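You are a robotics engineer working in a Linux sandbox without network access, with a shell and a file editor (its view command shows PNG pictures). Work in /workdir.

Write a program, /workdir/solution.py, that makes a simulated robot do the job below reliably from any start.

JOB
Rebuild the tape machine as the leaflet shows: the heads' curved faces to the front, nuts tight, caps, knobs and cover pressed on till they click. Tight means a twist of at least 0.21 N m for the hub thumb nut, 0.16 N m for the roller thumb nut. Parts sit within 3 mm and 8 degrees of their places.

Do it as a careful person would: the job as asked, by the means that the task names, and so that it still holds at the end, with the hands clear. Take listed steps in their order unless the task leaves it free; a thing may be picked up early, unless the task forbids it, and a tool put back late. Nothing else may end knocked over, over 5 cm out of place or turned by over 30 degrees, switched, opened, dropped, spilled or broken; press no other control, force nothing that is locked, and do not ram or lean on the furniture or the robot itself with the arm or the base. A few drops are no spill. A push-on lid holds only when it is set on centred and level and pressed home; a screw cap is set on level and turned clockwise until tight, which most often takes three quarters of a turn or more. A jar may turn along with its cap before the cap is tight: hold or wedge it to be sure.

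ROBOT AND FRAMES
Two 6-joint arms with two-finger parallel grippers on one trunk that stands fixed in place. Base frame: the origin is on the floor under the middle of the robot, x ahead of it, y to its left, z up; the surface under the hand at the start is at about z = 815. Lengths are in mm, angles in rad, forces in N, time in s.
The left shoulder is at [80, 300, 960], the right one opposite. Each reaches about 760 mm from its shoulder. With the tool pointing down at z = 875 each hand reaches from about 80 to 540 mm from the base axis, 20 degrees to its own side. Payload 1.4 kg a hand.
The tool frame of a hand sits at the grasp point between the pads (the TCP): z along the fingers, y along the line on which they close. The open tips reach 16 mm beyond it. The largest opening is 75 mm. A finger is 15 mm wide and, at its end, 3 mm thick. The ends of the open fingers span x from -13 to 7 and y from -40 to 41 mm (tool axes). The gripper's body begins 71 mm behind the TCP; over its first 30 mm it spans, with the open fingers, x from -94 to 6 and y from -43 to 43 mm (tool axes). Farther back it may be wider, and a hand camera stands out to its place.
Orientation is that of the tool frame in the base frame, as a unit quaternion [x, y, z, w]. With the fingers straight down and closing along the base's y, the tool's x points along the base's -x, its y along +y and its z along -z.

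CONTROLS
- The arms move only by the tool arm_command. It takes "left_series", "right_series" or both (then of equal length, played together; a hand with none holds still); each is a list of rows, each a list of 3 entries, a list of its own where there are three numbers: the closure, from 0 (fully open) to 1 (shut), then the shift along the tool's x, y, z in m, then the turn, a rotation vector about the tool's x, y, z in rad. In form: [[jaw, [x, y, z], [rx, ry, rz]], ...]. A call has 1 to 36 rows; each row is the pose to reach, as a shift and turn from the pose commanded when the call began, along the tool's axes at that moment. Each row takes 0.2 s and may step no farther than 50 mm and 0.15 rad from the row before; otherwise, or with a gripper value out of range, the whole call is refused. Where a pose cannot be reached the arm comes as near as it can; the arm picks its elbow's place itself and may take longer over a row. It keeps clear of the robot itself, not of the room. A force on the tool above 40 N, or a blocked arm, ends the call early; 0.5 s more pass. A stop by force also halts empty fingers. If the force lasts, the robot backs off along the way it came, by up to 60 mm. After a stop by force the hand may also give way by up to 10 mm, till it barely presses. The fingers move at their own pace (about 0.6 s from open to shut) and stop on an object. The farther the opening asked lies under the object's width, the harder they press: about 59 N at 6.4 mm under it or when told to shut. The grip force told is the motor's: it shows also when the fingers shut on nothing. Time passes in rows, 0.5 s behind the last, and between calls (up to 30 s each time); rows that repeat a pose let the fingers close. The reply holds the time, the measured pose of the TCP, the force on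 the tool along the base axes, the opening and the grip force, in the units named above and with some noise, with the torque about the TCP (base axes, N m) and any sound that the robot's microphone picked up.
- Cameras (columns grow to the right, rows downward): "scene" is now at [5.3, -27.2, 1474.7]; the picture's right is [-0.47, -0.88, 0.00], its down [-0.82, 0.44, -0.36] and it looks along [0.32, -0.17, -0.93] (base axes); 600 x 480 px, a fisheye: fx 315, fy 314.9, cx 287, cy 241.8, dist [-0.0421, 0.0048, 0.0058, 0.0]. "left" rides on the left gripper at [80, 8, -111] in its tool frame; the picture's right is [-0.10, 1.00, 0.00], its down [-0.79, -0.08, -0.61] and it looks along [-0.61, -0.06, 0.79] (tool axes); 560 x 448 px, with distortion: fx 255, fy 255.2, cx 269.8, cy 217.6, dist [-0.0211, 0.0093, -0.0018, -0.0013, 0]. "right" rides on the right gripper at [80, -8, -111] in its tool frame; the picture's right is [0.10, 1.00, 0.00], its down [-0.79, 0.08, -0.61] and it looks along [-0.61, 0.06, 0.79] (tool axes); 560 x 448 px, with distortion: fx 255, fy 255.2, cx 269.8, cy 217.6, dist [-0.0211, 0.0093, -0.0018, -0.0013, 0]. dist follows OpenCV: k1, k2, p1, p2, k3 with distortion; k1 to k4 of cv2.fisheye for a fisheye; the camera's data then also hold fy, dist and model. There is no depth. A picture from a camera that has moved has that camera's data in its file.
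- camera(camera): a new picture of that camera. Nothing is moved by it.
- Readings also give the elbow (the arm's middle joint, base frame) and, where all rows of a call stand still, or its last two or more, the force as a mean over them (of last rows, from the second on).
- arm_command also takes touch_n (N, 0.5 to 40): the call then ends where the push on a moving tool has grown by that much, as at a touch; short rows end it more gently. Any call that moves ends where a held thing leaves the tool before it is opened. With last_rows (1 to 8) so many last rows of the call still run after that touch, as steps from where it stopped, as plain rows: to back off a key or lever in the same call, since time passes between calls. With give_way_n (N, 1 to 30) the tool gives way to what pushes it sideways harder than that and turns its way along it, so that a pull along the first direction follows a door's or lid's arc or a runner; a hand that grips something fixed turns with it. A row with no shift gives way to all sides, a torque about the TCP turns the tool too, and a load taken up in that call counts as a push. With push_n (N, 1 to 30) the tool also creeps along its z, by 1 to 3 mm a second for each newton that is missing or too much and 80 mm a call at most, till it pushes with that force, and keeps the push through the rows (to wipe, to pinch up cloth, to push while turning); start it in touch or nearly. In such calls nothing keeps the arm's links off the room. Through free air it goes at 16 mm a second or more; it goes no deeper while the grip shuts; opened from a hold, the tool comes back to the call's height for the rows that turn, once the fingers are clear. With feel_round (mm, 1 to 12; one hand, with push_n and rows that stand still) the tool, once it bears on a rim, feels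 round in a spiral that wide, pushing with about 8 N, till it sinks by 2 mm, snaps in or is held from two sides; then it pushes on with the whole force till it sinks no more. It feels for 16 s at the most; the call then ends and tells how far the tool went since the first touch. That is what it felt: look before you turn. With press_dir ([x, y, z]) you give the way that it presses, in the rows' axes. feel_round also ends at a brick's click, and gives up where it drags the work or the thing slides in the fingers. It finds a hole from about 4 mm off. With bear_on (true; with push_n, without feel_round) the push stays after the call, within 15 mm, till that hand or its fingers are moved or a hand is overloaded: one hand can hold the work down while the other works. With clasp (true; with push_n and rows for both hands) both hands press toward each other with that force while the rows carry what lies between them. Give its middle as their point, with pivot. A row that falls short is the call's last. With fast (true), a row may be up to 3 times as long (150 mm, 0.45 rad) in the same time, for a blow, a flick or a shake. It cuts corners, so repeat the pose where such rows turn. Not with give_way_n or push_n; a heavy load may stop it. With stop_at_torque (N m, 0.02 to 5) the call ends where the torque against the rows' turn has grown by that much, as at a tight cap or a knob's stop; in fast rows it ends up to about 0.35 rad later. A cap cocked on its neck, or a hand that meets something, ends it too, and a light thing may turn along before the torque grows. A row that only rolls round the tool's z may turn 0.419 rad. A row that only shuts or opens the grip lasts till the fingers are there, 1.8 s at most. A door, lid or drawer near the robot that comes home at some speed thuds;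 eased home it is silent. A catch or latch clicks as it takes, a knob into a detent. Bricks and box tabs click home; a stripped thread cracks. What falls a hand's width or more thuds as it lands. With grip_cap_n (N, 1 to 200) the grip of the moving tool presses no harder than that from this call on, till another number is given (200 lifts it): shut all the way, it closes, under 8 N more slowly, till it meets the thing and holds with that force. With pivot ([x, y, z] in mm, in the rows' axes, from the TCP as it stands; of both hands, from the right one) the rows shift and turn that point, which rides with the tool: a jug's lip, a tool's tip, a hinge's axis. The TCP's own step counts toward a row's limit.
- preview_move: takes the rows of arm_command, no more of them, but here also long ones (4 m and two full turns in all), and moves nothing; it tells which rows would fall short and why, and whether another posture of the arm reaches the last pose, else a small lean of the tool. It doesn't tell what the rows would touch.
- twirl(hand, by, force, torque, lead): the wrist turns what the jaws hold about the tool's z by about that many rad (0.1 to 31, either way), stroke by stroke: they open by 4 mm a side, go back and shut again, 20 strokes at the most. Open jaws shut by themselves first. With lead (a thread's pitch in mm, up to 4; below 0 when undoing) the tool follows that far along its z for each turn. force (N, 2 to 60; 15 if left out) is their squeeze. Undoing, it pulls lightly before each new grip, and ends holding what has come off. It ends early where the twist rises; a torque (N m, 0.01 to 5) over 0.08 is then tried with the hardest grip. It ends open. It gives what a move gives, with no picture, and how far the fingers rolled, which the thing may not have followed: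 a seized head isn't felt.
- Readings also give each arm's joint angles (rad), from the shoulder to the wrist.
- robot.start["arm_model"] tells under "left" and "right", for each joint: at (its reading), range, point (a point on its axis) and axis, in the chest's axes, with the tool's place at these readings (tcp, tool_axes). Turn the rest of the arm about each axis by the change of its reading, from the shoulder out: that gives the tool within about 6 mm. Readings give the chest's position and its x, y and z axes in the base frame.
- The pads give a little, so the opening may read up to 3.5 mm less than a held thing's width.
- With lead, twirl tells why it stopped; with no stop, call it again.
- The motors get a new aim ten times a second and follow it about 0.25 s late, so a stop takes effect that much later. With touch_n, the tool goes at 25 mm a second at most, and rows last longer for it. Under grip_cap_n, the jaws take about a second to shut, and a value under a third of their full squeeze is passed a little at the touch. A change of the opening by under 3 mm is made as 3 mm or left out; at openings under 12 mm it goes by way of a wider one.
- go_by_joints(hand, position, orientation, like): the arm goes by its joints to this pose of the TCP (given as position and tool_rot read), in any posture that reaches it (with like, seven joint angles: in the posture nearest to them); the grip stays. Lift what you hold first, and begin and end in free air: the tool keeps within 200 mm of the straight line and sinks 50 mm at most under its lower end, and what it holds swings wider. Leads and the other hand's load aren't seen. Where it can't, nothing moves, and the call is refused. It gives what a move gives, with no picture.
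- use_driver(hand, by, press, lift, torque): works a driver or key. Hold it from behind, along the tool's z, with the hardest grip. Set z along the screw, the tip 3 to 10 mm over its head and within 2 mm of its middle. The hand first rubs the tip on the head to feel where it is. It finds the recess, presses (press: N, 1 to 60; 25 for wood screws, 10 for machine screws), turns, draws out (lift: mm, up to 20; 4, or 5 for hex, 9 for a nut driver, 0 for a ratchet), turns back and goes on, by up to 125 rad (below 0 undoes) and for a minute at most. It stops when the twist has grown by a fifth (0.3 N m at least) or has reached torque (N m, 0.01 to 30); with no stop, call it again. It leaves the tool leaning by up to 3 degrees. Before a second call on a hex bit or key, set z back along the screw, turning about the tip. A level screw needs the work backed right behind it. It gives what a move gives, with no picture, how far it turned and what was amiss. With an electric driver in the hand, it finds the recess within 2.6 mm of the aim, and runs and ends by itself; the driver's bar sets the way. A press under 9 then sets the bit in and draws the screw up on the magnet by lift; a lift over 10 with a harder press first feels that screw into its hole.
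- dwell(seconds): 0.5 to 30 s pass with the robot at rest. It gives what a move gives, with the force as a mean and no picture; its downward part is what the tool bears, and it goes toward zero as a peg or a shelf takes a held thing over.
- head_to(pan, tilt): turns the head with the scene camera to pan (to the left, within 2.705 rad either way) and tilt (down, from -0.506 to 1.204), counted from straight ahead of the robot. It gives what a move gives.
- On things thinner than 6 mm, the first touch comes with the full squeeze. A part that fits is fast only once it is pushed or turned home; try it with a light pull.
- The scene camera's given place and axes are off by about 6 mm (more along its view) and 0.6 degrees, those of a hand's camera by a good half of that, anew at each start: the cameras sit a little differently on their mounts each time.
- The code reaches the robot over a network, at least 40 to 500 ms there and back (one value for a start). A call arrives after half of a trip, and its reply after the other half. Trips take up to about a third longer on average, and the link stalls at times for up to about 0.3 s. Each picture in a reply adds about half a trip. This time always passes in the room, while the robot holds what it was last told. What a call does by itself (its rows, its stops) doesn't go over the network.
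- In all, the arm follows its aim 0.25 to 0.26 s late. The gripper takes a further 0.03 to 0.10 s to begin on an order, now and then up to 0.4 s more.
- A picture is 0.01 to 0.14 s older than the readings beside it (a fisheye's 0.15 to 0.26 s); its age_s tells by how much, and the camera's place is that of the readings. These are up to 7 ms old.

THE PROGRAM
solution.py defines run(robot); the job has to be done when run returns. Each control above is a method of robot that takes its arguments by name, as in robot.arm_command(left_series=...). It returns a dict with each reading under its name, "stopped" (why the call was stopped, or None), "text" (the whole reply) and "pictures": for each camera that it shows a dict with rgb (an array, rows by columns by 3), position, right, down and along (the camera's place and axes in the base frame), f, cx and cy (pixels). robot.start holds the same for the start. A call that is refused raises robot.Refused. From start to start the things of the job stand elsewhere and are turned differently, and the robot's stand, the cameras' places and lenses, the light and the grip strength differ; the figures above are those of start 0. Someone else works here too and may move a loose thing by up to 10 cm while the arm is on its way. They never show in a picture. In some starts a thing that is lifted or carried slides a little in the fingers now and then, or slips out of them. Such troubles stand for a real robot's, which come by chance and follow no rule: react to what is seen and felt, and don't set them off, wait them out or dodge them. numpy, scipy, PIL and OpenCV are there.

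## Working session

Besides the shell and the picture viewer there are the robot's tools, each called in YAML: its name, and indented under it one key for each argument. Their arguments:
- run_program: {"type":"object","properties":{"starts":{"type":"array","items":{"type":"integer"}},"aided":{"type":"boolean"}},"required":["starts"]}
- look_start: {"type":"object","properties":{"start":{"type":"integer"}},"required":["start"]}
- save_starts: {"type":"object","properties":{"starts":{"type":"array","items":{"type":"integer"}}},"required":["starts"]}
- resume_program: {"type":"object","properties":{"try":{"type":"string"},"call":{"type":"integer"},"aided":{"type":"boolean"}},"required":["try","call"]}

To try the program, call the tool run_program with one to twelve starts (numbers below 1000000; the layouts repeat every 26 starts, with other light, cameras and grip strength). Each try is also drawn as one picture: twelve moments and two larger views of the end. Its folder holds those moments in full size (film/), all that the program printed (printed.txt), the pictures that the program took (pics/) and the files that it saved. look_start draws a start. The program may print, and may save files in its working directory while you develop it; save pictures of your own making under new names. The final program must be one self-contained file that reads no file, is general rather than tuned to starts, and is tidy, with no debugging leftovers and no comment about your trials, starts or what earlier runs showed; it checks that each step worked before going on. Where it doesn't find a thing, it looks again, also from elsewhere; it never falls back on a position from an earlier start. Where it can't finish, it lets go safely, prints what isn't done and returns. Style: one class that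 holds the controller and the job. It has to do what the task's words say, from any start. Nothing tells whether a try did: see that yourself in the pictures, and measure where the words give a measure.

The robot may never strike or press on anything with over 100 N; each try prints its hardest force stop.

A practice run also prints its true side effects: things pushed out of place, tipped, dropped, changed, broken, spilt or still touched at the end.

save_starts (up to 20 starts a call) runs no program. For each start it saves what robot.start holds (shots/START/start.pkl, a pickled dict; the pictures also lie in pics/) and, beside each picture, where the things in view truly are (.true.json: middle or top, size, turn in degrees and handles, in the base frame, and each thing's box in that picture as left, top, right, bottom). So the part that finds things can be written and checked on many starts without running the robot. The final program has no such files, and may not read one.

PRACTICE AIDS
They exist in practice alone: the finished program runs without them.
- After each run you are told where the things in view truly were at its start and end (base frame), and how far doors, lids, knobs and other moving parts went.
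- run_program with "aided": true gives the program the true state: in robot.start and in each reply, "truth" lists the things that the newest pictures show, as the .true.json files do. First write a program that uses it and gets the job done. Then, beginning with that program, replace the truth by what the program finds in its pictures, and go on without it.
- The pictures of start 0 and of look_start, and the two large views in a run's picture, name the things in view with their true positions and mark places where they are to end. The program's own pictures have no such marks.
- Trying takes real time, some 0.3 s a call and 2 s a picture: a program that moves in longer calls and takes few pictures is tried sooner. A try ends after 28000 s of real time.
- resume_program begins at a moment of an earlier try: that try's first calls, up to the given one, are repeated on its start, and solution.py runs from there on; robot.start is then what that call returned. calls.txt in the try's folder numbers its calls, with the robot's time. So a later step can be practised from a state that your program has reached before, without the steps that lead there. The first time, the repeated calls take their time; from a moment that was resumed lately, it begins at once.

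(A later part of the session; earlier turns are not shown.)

```bash
cd /workdir/dev/src; cat 40_models.py 45_find.py
```

```text
# ------------------------------------------------------------------------------------------------------------ solids
# A solid is an upright box with rounded corners: x, y, yaw, half depth, half width, corner radius, foot, top.

def block(x, y, deep, wide, foot, top, yaw=0.0):
    return [x, y, yaw, deep, wide, 0, foot, top]


def cylinder(x, y, radius, foot, top):
    return [x, y, 0, 0, 0, radius, foot, top]


def distances(points, solids, most=20.0):
    """How far points are from the nearest solid, up to a limit; below 0 inside."""
    x, y, z = points.reshape(-1, 3).T.copy()
    nearest = np.full(len(x), float(most))
    for cx, cy, yaw, deep, wide, radius, foot, top in solids:
        reach = np.hypot(deep, wide) + radius + most
        near = np.flatnonzero((z < top + most) & (np.abs(x - cx) < reach) & (np.abs(y - cy) < reach))
        if len(near):
            dx, dy = x[near] - cx, y[near] - cy
            along = np.abs(dx * np.cos(yaw) + dy * np.sin(yaw)) - deep
            across = np.abs(dy * np.cos(yaw) - dx * np.sin(yaw)) - wide
            gap = corner_distance(corner_distance(along, across) - radius, np.maximum(foot - z[near], z[near] - top))
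            nearest[near] = np.minimum(nearest[near], gap)
    return nearest.reshape(points.shape[:-1])


def corner_distance(first, second):
    return np.hypot(np.maximum(first, 0), np.maximum(second, 0)) + np.minimum(np.maximum(first, second), 0)


def first_hits(origins, directions, solids, margin=0.0):
    """How far rays run before they enter one of the solids, each taken as a box."""
    origins, directions = np.broadcast_arrays(origins, directions)
    nearest = np.full(origins.shape[:-1], np.inf)
    for x, y, yaw, deep, wide, radius, foot, top in solids:
        axes, half = about(2, yaw), np.array([deep + 0.9 * radius, wide + 0.9 * radius, (top - foot) / 2]) + margin
        pace = 1 / (directions @ axes + 1e-12)
        middle, spread = (((x, y, (foot + top) / 2) - origins) @ axes) * pace, half * np.abs(pace)
        enter, leave = (middle - spread).max(-1), (middle + spread).min(-1)
        nearest = np.where((enter < leave) & (leave > 0), np.minimum(nearest, enter), nearest)
    return nearest


def unblocked(points, eye, solids, margin=0.5, slack=3.0):
    """Whether points are seen from a place.  What lies within the slack in front of a point doesn't count."""
    return first_hits(eye, unit(points - eye), solids, margin) > np.linalg.norm(points - eye, axis=-1) - slack


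def machine_solids():
    """The case, its keys, the head plate, the meters, the tabs that fix it to the table, and the posts."""
    return ([block(0, 0, 125, 200, TABLE, 1), block(-126, -93, 5, 63, -36, -24), block(-40, 0, 17, 50, 0, 4),
             block(60, 0, 17.5, 57.5, 0, 4)] + [block(130, y, 11, 16, TABLE, TABLE + 4) for y in (120, -120)]
            + [cylinder(*place, radius, 0, height) for places, radius, height in POSTS for place in places])


def part_solids(kind, frame):
    x, y, z = frame[:3, 3]
    if kind.box:
        return [block(x, y, *kind.box, z, z + kind.height, heading_of(frame))]
    return [cylinder(x, y, kind.radius, z, z + kind.height)]


def part_hull(kind):
    """Points round a part's foot and top."""
    if kind.box:
        steps = np.linspace(-1, 1, 11)
        rim = np.vstack([vectors(*pair, 0) for s in (1, -1) for pair in ((steps, s), (s, steps))]) * (*kind.box, 0)
    else:
        rim = circle(20) * kind.radius
    return np.vstack([rim, rim + kind.height * UP])


# ------------------------------------------------------------------------------------------------------------- parts

def resting(kind, axes):
    """The pose of a part, turned by these axes, that rests on the ground with its middle over the origin."""
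    hull = part_hull(kind) @ axes.T
    return pose(-np.r_[(hull.min(0) + hull.max(0))[:2] / 2, hull[:, 2].min()], axes)


def fallen_kinds(kind):
    """The ways in which a part may lie after a fall, each as a kind of its own."""
    rolls = [1] if kind is COVER else range(4 if kind.box else 1)
    turns = [about(1, QUARTER) @ about(2, roll * QUARTER) for roll in rolls] + [about(1, np.pi)] * (kind.name not in SAME_BOTH_WAYS)
    for axes in turns:
        deep, wide, height = np.ptp(part_hull(kind) @ axes.T, axis=0) / (2, 2, 1)
        box = (deep, wide) if kind.box or axes[2, 2] > -0.5 else None
        waist = height / 2 if box and not kind.box else height - kind.floor
        yield Record(**{**vars(kind), "attitude": resting(kind, axes), "box": box, "radius": np.hypot(*box) if box else wide,
                        "height": height, "waist": waist, "grip": 2 * wide, "floor": 0.0})


FALLEN = {kind: list(fallen_kinds(kind)) for kind in KINDS.values()}


def swollen(frame, kind, share):
    """A part's pose, with its size changed about its middle: outlines never show a size quite truly."""
    share = np.asarray(share)[..., None]
    return frame @ pose(-share * UP * kind.height / 2, (1 + share[..., None]) * np.eye(3))


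def new_part(kind, frame):
    """A thing that has been seen.  Its votes tell how well each kind has fitted it."""
    return Record(kind=kind, pose=frame, in_hand=None, seat=None, seated=False, handy=False, moves=0, failures=0,
                  votes={}, sharpness=0.0, looks=0, handled=False)


def apart(first, second):
    """Under 1 where two sightings lie so near that they must be of one thing."""
    small, large = sorted((first, second), key=lambda thing: thing.kind.radius)
    outside = distances(small.pose[:3, 3] + 7 * UP, part_solids(large.kind, large.pose))
    return min(np.linalg.norm((small.pose - large.pose)[:3, 3]) / 26, 0.5 + outside / 12)


def head_front(across):
    """The x of a head's curved face."""
    return -11.5 + 6 * np.abs(across / 11.5) ** 2.4


def prism_edges(corners, creases, height, eye, step):
    """The edges of an upright prism, its corners given clockwise, that are seen from a place."""
    edges, following = [], np.roll(corners, -1, 0)
    outward = unit(np.cross(UP, following - corners))
    facing = ((eye - corners) * outward).sum(1) > 0
    for first, last, normal, crease, seen, seen_before in zip(corners, following, outward, creases, facing, np.roll(facing, 1)):
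        count = max(1, round(np.linalg.norm(last - first) / step))
        edges += [straight_edge(first + z * UP, last + z * UP, count, normal)
                  for z, end_seen in ((height, eye[2] > height), (0, eye[2] < 0)) if seen or end_seen]
        if seen != seen_before or (seen and crease):
            edges.append(straight_edge(first, first + height * UP, round(height / step), unit(first)))
    return edges


def part_edges(kind, eye):
    """The edges of a part that are seen from a place in its frame."""
    if kind is not kind.upright:
        edges = part_edges(kind.upright, carried(inverse(kind.attitude), eye[None])[0])
        edges[:, :9] = edges[:, :9] @ np.kron(np.eye(3), kind.attitude[:3, :3].T)
        edges[:, :3] += kind.attitude[:3, 3]
        return edges
    if not kind.box:
        return turned_edges(kind.profile, eye)
    corners = vectors([1, 1, -1, -1], [1, -1, -1, 1], 0) * (*kind.box, 0)
    if kind is COVER:
        return np.vstack(prism_edges(corners, [True] * 4, kind.height, eye, 4))
    across, ring = np.linspace(-12, 12, 9), circle(8)
    corners = np.vstack([corners[:2], vectors(np.minimum(head_front(across), -5.5), across, 0)])
    edges = prism_edges(corners, np.abs(corners[:, 1]) == 12, kind.height, eye, 2)
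    edges += [straight_edge((-5.5, -11, z), (-5.5, 11, z), 11, (-1, 0, 0)) for z in (0, kind.height) if (eye[2] - z) * (z - 1) > 0]
    return np.vstack(edges + [edge_samples(2.6 * ring + (*hole, 0), np.cross(ring, UP), ring) for hole in HEAD_HOLES if unit(eye)[2] < -0.3])


def turned_edges(profile, eye):
    """The outline and the creases of a turned part that are seen from a place."""
    radii, heights, creases = profile.T
    normals, edges = unit(np.c_[np.diff(heights), -np.diff(radii)]), []
    for i in range(1, len(profile) - 1):
        ring = circle(int(radii[i] * 2.2) + 10)
        below, above = ((ring @ eye - radii[i]) * out + (eye[2] - heights[i]) * up > 0 for out, up in normals[i - 1:i + 1])
        ring = ring[(below != above) | (below & (creases[i] > 0))]
        edges.append(edge_samples(ring * radii[i] + heights[i] * UP, np.cross(ring, UP), ring))
        for sense in (1, -1) if radii[i] == radii[i + 1] and heights[i + 1] > heights[i] + 2 else ():
            out = about(2, sense * np.arccos(min(1, radii[i] / np.hypot(*eye[:2])))) @ unit(eye * (1, 1, 0))
            edges.append(straight_edge(out * radii[i] + heights[i] * UP, out * radii[i] + heights[i + 1] * UP,
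                                       int((heights[i + 1] - heights[i]) / 2), out))
    edges, outer = np.vstack(edges), slice(2, np.argmax(heights) + 1)
    rays = edges[:, None, :3] + unit(eye - edges[:, :3])[:, None] * np.arange(1.0, 50)[:, None]
    girth = np.interp(rays[..., 2], (heights + 1e-6 * np.arange(len(heights)))[outer], radii[outer], 0, 0)
    return edges[(np.hypot(rays[..., 0], rays[..., 1]) > girth - 0.15).all(1)]


# ----------------------------------------------------------------------------------------------------------- gripper

FINGER = np.array([  # along the tool's z: the x of the finger's sloping edge, and its thickness
    (12.2, -8.65, 2.5), (5.2, -15.1, 3.74), (-1.8, -20.4, 5.0), (-11.8, -26.55, 6.74), (-21.8, -33.1, 10.8), (-41.8, -58, 19.2),
    (-52, -95, 27), (-60, -95, 32), (-75, -95, 32)])
FINGER_FLAT = 6.65
FINGER_TIP = 15.2


def finger_edges(opening):
    """The fingers' outlines as the hand's own camera sees them."""
    edges, (z, x, thick), grey = [], FINGER.T, (0.33, 0.33, 0.33)
    for side in (1, -1):
        pad = opening / 2 + 0.5
        for points, outward in ((vectors(x, side * pad, z)[:5], -side), (vectors(FINGER_FLAT, side * (pad + thick), z)[:6], side)):
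            edges += [straight_edge(a, b, 6, (0, outward, 0), grey) for a, b in zip(points, points[1:])]
    return np.vstack(edges)


def gripper_bodies(opening):
    """Convex pieces that cover the gripper in its camera's picture."""
    bodies = [np.array([(x, y, z) for x in (-97, 9) for y in (-48, 48) for z in (-60, -150)], float)]
    for side in (1, -1):
        layers = [[(x, side * (opening / 2 + y), z + 3 * (z > 10)) for x in (slope, FINGER_FLAT) for y in (0, thick + 1)]
                  for z, slope, thick in FINGER]
        bodies += [np.array(upper + lower) for upper, lower in zip(layers, layers[1:])]
    return bodies


def finger_points():
    """Points on the shut fingers, each with the side (1 or -1) that it opens to."""
    points = []
    for z in (FINGER_TIP, 10, 5, 0, -6, -12, -20, -29, -40, -52, -62, -74):
        slope, thick = (np.interp(-z, -FINGER[:, 0], FINGER[:, i]) for i in (1, 2))
        points += [(x, side * y, z, side) for side in (1, -1) for x in np.linspace(slope, FINGER_FLAT, 5 if z > -10 else 7)
                   for y in ((0, thick) if x in (slope, FINGER_FLAT) or z > 0 else (thick,))]
    return np.array(points, float)


FINGER_POINTS = finger_points()
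HAND_BALLS = np.array([(x, y, z, 14) for x in np.linspace(-83, -6, 5) for y in np.linspace(-32, 32, 4) for z in (-76, -94)]
                      + [(-44, 0, z, 36) for z in (-125, -160, -195)]
                      + [(80, 0, -115, 20), (55, 0, -118, 14), (30, 0, -118, 14)], float)


def grip_width(kind, heading=0.0):
    """How wide a part is between pads that close across a heading in its frame."""
    if not kind.box:
        return np.full(np.shape(heading), kind.grip)
    (deep, wide), cos, sin = kind.box, np.abs(np.cos(heading)) + 1e-9, np.abs(np.sin(heading)) + 1e-9
    return 2 * np.minimum(deep * sin + wide * cos, np.minimum((deep + 10 * cos) / sin, (wide + 10 * sin) / cos))


def holds(kind, heading, pitch, style):
    """Tool poses in a part's frame, their ways out, the widths gripped, and whether both pads get hold of it."""
    width, lean = grip_width(kind, heading), abs(style.lean)
    lowest = kind.floor + 2 + (style.spare / 2 + 2.5) * np.sin(lean)
    highest = kind.waist - (5 + width * np.sin(lean)) / np.cos(lean)
    usual = max(3.0, kind.waist - 18.0)
    tips = np.maximum(highest if style.shallow else np.minimum(usual - width * np.sin(lean), highest), lowest)
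    leaning = about(2, heading) @ about(0, style.lean)
    above_tips = FINGER_TIP * np.cos(pitch) + np.maximum(FINGER_FLAT * np.sin(pitch), FINGER[0, 1] * np.sin(pitch))
    shift = max(style.shift * (3 + 0.35 * kind.radius), -np.inf if kind.box else -7.5)
    place = vectors(shift - 1 - 7 * pitch, (tips + kind.height) / 2 * np.sin(style.lean),
                    width / 2 * np.sin(lean) + tips * np.cos(lean) + above_tips)
    out = vectors(-style.slant * np.tan(pitch), 0, 1) * (kind.height + 12 - tips)[..., None]
    place, out = ((leaning @ vector[..., None])[..., 0] for vector in (place, out))
    tools, width = pose(place, leaning @ about(1, np.pi - pitch)), width * np.cos(lean) + (kind.height - tips) * np.sin(lean)
    if kind is COVER:
        x, y, z = np.moveaxis(carried(inverse(tools), part_hull(kind)), -1, 0)
        passed = (z < FINGER_TIP) & (x < FINGER_FLAT + 11) & (x > np.interp(-z, -FINGER[:, 0], FINGER[:, 1]) - 11)
        width = np.maximum(width, 2 * np.abs(y * passed).max(-1))
    return tools, out, width, highest >= lowest


def off_the_ground(tools):
    """Tool poses, each raised so far that its fingertips clear the ground."""
    return raised(tools, np.maximum(2.5 - carried(tools, FINGER_POINTS[:, :3])[..., 2].min(-1), 0))


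def rake_hold(pitch):
    """The tool's pose on the head cover when that is held by one end, to serve as a rake."""
    return pose((0, 35, 24), tool_axes(np.pi / 2, pitch)) @ pose(-PAD)


def rake_stances(kind):
    """Poses of the cover, hanging just over the table, whose lower end pushes along x at the origin; and their costs."""
    quarter, tilt, lean, aside = (a.ravel() for a in np.meshgrid(
        np.arange(4) * np.pi / 2, np.arange(-3, 5) * 0.11, np.arange(-3, 4) * 0.12, (0, 6, -6, 12, -12)))
    frames = pose(axes=about(2, quarter) @ about(1, lean) @ about(0, np.pi / 2 + tilt))
    points = carried(frames, vectors(*np.meshgrid(np.linspace(-1, 1, 7) * COVER.box[0], np.arange(7) * 5 - COVER.box[1],
                                                  np.linspace(0, COVER.height, 7))).reshape(-1, 3))
    lowest = points[..., 2].min(1)
    heights = points[..., 2] - lowest[:, None] + RAKE_GAP
    front, low = np.where(heights < kind.height + 3, points[..., 0], -np.inf).max(1), heights < 11
    left, right = (np.where(low, side * points[..., 1], -np.inf).max(1) for side in (1, -1))
    overhang, margin = front - np.where(low, points[..., 0], -np.inf).max(1), (left + right) / 2 - np.abs(aside)
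    costs = (tilt / 0.3) ** 2 + (lean / 0.3) ** 2 + (overhang / 5) ** 2 + (np.maximum(17 - margin, 0) / 7) ** 2
    return (pose(vectors(-front, aside + (right - left) / 2, RAKE_GAP - lowest)) @ frames)[margin > 4], costs[margin > 4]
< truncated lines 273-279 >
...place in places if np.hypot(*(seat[:2, 3] - place)) < 8) - seat[2, 3]


def top_level(touches):
    """The height of the touches that have not sunk in."""
    heights = np.array(touches)[:, 2]
    return np.median(heights[heights > heights.max() - SUNK_IN])


class Trouble(Exception):
    """A step did not go as it should."""


# ---------------------------------------------------------------------------------------------------- finding things

def part_faces(kind):
    """Spots on a part that may show, as rows of place (3), normal (3), area and the number of their paint."""
    shape, paints = kind.upright, list(PAINTS)
    top, side, steel, black = (paints.index(paint) for paint in (*shape.paints, "steel", "black"))
    half, step = shape.box or (shape.grip / 2,) * 2, max(2.5, shape.radius / 5.5)
    x, y = (np.ravel(a) for a in np.meshgrid(*((np.arange(n) + 0.5) / n * 2 * h - h for h in half for n in [round(2 * h / step)])))
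    area, radius, head = 4 * half[0] * half[1] / len(x), np.hypot(x, y), shape.name in HEAD_HUES
    if shape.box:
        along = np.linspace(-0.8, 0.8, 5)
        rim = np.vstack([vectors(*pair, 0) for s in (1, -1) for pair in ((along, s), (s, along))])
        normals, rim = np.trunc(rim), rim * (*half, 0)
        plain = (rim[:, 0] > -5.5) | (not head)
        rim, normals = rim[plain], normals[plain]
        widths, bright = np.abs(normals[:, :2]) @ half[::-1] * 2 / 5, head & (x < -5.5)
        on_top = on_foot = (x > head_front(y)) | (not head)
        holes = head & (np.min([np.hypot(x - hole[0], y - hole[1]) for hole in HEAD_HOLES], 0) < 2.3)
    else:
        normals = circle(14)
        rim, widths = normals * half[0], np.full(14, 2 * np.pi * half[0] / 14)
        on_foot, holes, bright = radius < half[0] - 0.5, radius < shape.bore, (radius < 9.3) & (shape.name == "pinch roller")
        on_top = on_foot & (radius > shape.profile[-1, 0])
    faces = [np.column_stack([vectors(x, y, z), np.tile(normal, (len(x), 1)), np.full(len(x), area), paint])[kept]
             for z, normal, paint, kept in ((shape.height, UP, np.where(bright, steel, top), on_top),
                                            (0, -UP, np.select([holes, bright], [black, steel], side), on_foot))]
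    for share in (0.2, 0.5, 0.8)[shape.fit == "screw":]:
        faces.append(np.column_stack([rim + share * shape.height * UP, normals, widths * shape.height / 3, np.full(len(rim), side)]))
    if head and kind.attitude[2, 0] < -0.5:
        faces.append(np.array([(head_front(y), y, z, -1, 0, 0, 58, steel) for y in (-7, 0, 7) for z in (5, 11.5, 18)]))
    faces = np.vstack(faces)
    faces[:, :3], faces[:, 3:6] = carried(kind.attitude, faces[:, :3]), faces[:, 3:6] @ kind.attitude[:3, :3].T
    faces[:, 7] += faces[:, 5] < 0.6
    return faces[faces[:, 5] > -0.5]


FACES = {shape: part_faces(shape) for kind in KINDS.values() for shape in (kind, *FALLEN[kind])}


def tones(image):
    """Colours as brightness, redness and greenness."""
    red, green, blue = np.moveaxis(np.log(image + 8), -1, 0)
    return np.stack([(red + green + blue) / 3, red - blue, green - (red + blue) / 2], -1)


def tone_density(tone, paint):
    """How likely tones, taken against the table's, are for a paint: its middle tone and its spread."""
    middle, spread = np.array(paint, np.float32).reshape(2, 3)
    return (1 + (((tone - middle) / spread) ** 2).sum(-1) / 5) ** -4 * (0.073 / spread.prod())


def head_spots():
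    """Spots on a head, as rows of place (3), normal (3) and 1 where they are coloured, 0 where they are steel."""
    across, along, heights = np.array([-9.5, -5, 0, 5, 9.5]), np.array([[-2.0], [3], [8]]), np.array([[5.0], [11], [18]])
    patches = [(vectors(head_front(across), across, heights), unit(vectors(-1, across / 9, 0)), 0),
               (vectors(11.5, 0.8 * across, heights), (1, 0, 0), 1)]
    for side, end in ((1, 23), (-1, 0)):
        patches += [(vectors(-8, across / 2, end), side * UP, 0), (vectors(along, 0.8 * across, end), side * UP, 1),
                    (vectors(along.T, 12 * side, heights), (0, side, 0), 1)]
    return np.vstack([np.concatenate([places, normals + 0 * places, coloured + 0 * places[..., :1]], -1).reshape(-1, 7)
                      for places, normals, coloured in patches])


HEAD_SPOTS = head_spots()


def face_contrast(view, kind, frame):
    """How much more of its colour a head shows on its body than on its steel face, where a pose has these."""
    if kind.name not in HEAD_HUES:
        return 0.3
    frame = frame @ kind.attitude
    places = carried(frame, HEAD_SPOTS[:, :3])
    facing = np.maximum(((HEAD_SPOTS[:, 3:6] @ frame[:3, :3].T) * unit(view.pose[:3, 3] - places)).sum(1) - 0.1, 0) + 1e-6
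    hues = tones(sample(view.image, project(view, places))) @ HEAD_HUES[kind.name]
    body, face = facing * HEAD_SPOTS[:, 6], facing * (1 - HEAD_SPOTS[:, 6])
    return np.clip((np.average(hues, weights=body) - np.average(hues, weights=face)) * min(face.sum() / 0.3, 1), -0.15, 0.3)


def merit(view, kind, fit):
    """How well a fit shows a part."""
    return fit.hits * fit.share * (0.3 + face_contrast(view, kind, fit.pose))


def lines_of_sight(view):
    """The direction in which every other pixel of every other row looks."""
    def direction(slopes):
        size = np.linalg.norm(slopes, axis=-1, keepdims=True) + 1e-9
        return np.concatenate([slopes * np.sin(size) / size, np.cos(size)] if view.fisheye else [slopes, 1 + 0 * size], -1)

    wanted = np.stack(np.meshgrid(*(np.arange(0.5, count, 2) for count in view.image.shape[1::-1])), -1)
    slopes = (wanted - view.centre) / view.focal
    for _ in range(4):
        slopes += (wanted - pixels(view, direction(slopes))) / view.focal
    return unit(direction(slopes)) @ view.pose[:3, :3].T


def read_colours(view, table, solids):
    """Note for each pixel how far it can see, whether it shows bare table or case, and how much it speaks for each paint."""
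    def enlarged(layer):
        return cv2.resize(layer.astype(np.float32), view.image.shape[1::-1], interpolation=cv2.INTER_NEAREST)

    eye, rays = view.pose[:3, 3], lines_of_sight(view)
    to_table = (TABLE - eye[2]) / np.minimum(rays[..., 2], -1e-3)
    blocked = first_hits(eye, rays, solids, 2.0)
    blocked[rays @ view.pose[:3, 2] < 0.45] = 0
    view.depth = enlarged(np.minimum(blocked, 2000)) * (view.hidden == 0)
    ground = eye + rays * to_table[..., None]
    view.solids, margin = [[*solid[:6], TABLE - 50, solid[7]] for solid in solids if solid[6] == TABLE], 6 if view.located else 14
    clear = (to_table < first_hits(eye, rays, view.solids, margin)) & (to_table < blocked)
    view.open = (enlarged(clear & (distances(ground - 20 * UP, [table]) < -10)) > 0) & (view.hidden == 0)
    case = (enlarged(first_hits(eye, rays, view.solids[:1], margin) < np.minimum(to_table, blocked)) > 0) & (view.hidden == 0)
    shaded = enlarged(distances(ground + UP, [solid for solid in solids if solid[4] > 100 and solid[7] > TABLE + 30], 60) < 60)
    tone = tones(cv2.GaussianBlur(view.image, (0, 0), 0.6))
    near = view.open & (enlarged((np.abs(ground[..., :2] - (20, 0)) < (210, 560)).all(-1)) > 0)
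    if near.sum() < 2000:
        return False
    tone -= np.median(tone[near], 0)
    for widening in (2.5, 1.5):
        bare = np.exp(-((tone / np.multiply(BARE_TABLE[3:], widening)) ** 2).sum(-1) / 2) * view.open
        sums = cv2.GaussianBlur(cv2.resize(np.dstack([tone * bare[..., None], bare]), None, None, 0.125, 0.125, cv2.INTER_AREA), (0, 0), 5)
        tone -= cv2.resize(sums[..., :3] / (sums[..., 3:] + 0.02), view.image.shape[1::-1])
    tone[view.image.min(2) > 238] = (0.6, 0.5, -0.035)
    table_only, other = 0.9 * tone_density(tone, BARE_TABLE), 0.1 * tone_density(tone, ANY_PAINT)
    bare = table_only + 0.15 * (np.maximum(shaded, case) * sum(tone_density(tone, paint) for paint in SHADOWS)
                                + case * sum(tone_density(tone, paint) for paint in CASE_PAINTS))
    view.tone, view.known = tone, view.open | case
    view.bare, view.explained = ((density / (density + other) * view.known).astype(np.float32) for density in (bare, table_only))
    view.evidence = [(np.log(0.15 + 0.85 * tone_density(tone, paint) / (bare + other)) * np.where(view.known, 1, 0.25)).astype(np.float32)
                     for paint in PAINTS.values()]
    return True


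def likeness(view, kind, frames):
    """For a part at each of the poses: how much the colours speak for it, the area that shows, and its whole area."""
    faces = FACES[kind]
    points = carried(frames, faces[:, :3])
    toward = view.pose[:3, 3] - points
    spots, distance = project(view, points), np.linalg.norm(toward, axis=-1)
    area = np.maximum(((faces[:, 3:6] @ np.swapaxes(frames[:, :3, :3], 1, 2)) * toward).sum(-1), 0) / distance * faces[:, 6]
    shown = area * (sample(view.depth, spots) > distance - 4)
    score = sum((sample(view.evidence[int(paint)], spots[:, faces[:, 7] == paint]) * shown[:, faces[:, 7] == paint]).sum(1)
                for paint in set(faces[:, 7]))
    return score, shown.sum(1), area.sum(1)


def best_match(view, kind, places):
    """The pose near some places at which a part fits the colours best."""
    yaws = np.arange(0, np.pi * (1 if kind is COVER else 2), np.pi / 6) if kind.box else np.zeros(1)
    frames = pose(places[:, None], about(2, yaws)).reshape(-1, 4, 4)
    step, match = max(3.0, kind.radius / 6), None
    while step > 0.6:
        score, shown, whole = likeness(view, kind, frames)
        score += 150 * np.minimum(distances(carried(frames, part_hull(kind)[::2]), view.solids).min(1) + 3, 0)
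        best = np.argmax(score)
        if match and score[best] < match.score + 1:
            step /= 2
        match = Record(kind=kind, pose=frames[best], score=score[best], shown=shown[best], whole=whole[best])
        turns = np.array([0, 1, -1] if kind.box else [0]) * step / kind.radius
        frames = (match.pose @ pose(NEIGHBOURS[:, None] * step, about(2, turns))).reshape(-1, 4, 4)
    return match


def find_parts(view, places, kinds):
    """What stands at any of the places: for each thing, the best match of each of the kinds."""
    eye, found = view.pose[:3, 3], []
    foreign = cv2.GaussianBlur(view.known - view.bare, (0, 0), 1)
    in_view = sample(view.depth, project(view, places + 14 * UP)) > np.linalg.norm(places - eye, axis=-1) - 20
    places = places[in_view & (np.max([sample(foreign, project(view, places + height * UP)) for height in (8, 13)], 0) > 0.4)]
    if not 0 < len(places) < 30000:
        return found
    scores = np.max([likeness(view, kind, pose(places))[0] for kind in kinds if kind is not COVER], 0)
    for _ in range(40):
        if scores.max() < 40:
            break
        place = places[np.argmax(scores)]
        off = np.linalg.norm(places - place, axis=1)
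        matches = [best_match(view, kind, places[off < kind.radius + 4][::1 + int(kind.radius ** 2 / 150)]) for kind in kinds]
        best = max(matches, key=lambda match: match.score)
        hull = carried(best.pose, part_hull(best.kind))
        covered, around = (outlines(view, [hull], margin) for margin in (2, int(6 + 12 * view.focal[0] / np.linalg.norm(place - eye))))
        around = (around > covered) & view.known
        if (best.score > 0.6 * best.shown and best.shown > 0.2 * best.whole and view.known[covered > 0].mean() > 0.3
                and view.bare[around].sum() > 0.4 * around.sum()):
            found.append(matches)
            view.explained = np.maximum(view.explained, covered)
            for layer in view.evidence:
                layer[covered > 0] = np.minimum(layer[covered > 0], 0)
        scores[(off < 8) | (sample(covered, project(view, places + 10 * UP)) > 0)] = 0
    return found


def leaflet_solids(frame):
    """The leaflet leans back on its stand; the frame lies in the middle of its front edge."""
    return [block(*(frame[:2, 3] + frame[:2, 0] * (96 + 12 * step)), 96 - 12 * step, 210, TABLE, TABLE + 53 * (step + 1), heading_of(frame))
            for step in range(5)]


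def find_furnishings(views, shelf):
    """The table's top, which may run on under the robot's shelf, and as solids the leaflet and the other large things on it."""
    def foreignness(points):
        """1 where the pictures show no bare table, -1 where they do, 0 where they can't tell."""
        return np.mean([sample(view.open * (1 - 2 * view.explained), project(view, points)) for view in views], 0)

    grid = plan_grid((-500, -1000), (900, 1000), 5, TABLE)
    shown = foreignness(grid)
    count, labels, sizes, _ = cv2.connectedComponentsWithStats(cv2.erode((shown < -0.2).astype(np.uint8), np.ones((5, 5))))
    near = [label for label in range(1, count) if sizes[label, 4] > 200 and np.abs(grid[labels == label][:, :2]).max(1).min() < 300]
    top = grid[np.isin(labels, near)]
    top = np.vstack([top, top[distances(top * (1, 1, 0), [shelf], 60) < 44] - (40, 0, 0)])
    centre, size, turn = cv2.minAreaRect(top[:, :2].astype(np.float32))
    table = block(*centre, size[0] / 2 + 10, size[1] / 2 + 10, TABLE - 100, TABLE, np.radians(turn))

    along = np.linspace(-200, 200, 21)
    rises = np.linspace(5, 60, 8)
    inner = np.vstack([vectors(2, along, 5)] + [vectors(rises * 0.45, side * 203, rises) for side in (1, -1)])
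    outer = np.vstack([vectors(-8, along, 0)] + [vectors(rises * 0.45, side * 222, rises) for side in (1, -1)])
    frames = pose(plan_grid((130, -450), (480, 450), 10, TABLE).reshape(-1, 1, 3), about(2, np.arange(-0.5, 0.51, 0.05))).reshape(-1, 4, 4)
    for step in (5, 3, 2, 1, 0):
        scores = np.concatenate([(foreignness(carried(some, inner)) - foreignness(carried(some, outer))).mean(1)
                                 for some in np.array_split(frames, 1 + len(frames) // 5000)])
        leaflet = frames[np.argmax(scores)]
        frames = (leaflet @ pose(NEIGHBOURS[:, None] * step, about(2, np.array([0, 1, -1]) * step / 250))).reshape(-1, 4, 4)
    solids = leaflet_solids(leaflet) if scores.max() > 0.4 else []

    covered = (shown > 0) & (distances(grid - 20 * UP, [table], 1) < -5)
    for view in views:
        covered &= unblocked(grid, view.pose[:3, 3], solids, 10)
    thickness = 5 * cv2.distanceTransform(cv2.morphologyEx(covered.astype(np.uint8), cv2.MORPH_CLOSE, np.ones((3, 3))), cv2.DIST_L2, 5)
    while thickness.max() > 48:
        middle = grid.reshape(-1, 3)[np.argmax(thickness)]
        ring = circle(40)
        middles = middle + plan_grid((-40, -40), (41, 41), 3, 0).reshape(-1, 1, 3)
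        contrast = foreignness(middles + ring * (SPOOL_RADIUS - 5) + 12 * UP) - foreignness(middles + ring * (SPOOL_RADIUS + 9) + 6 * UP)
        middle, radius = middles[np.argmax(contrast.mean(1)), 0], max(thickness.max(), SPOOL_RADIUS) + 8
        solids.append(cylinder(*middle[:2], radius, TABLE, TABLE + 18))
        thickness[np.linalg.norm(grid - middle, axis=-1) < radius + 20] = 0
    return table, solids
```

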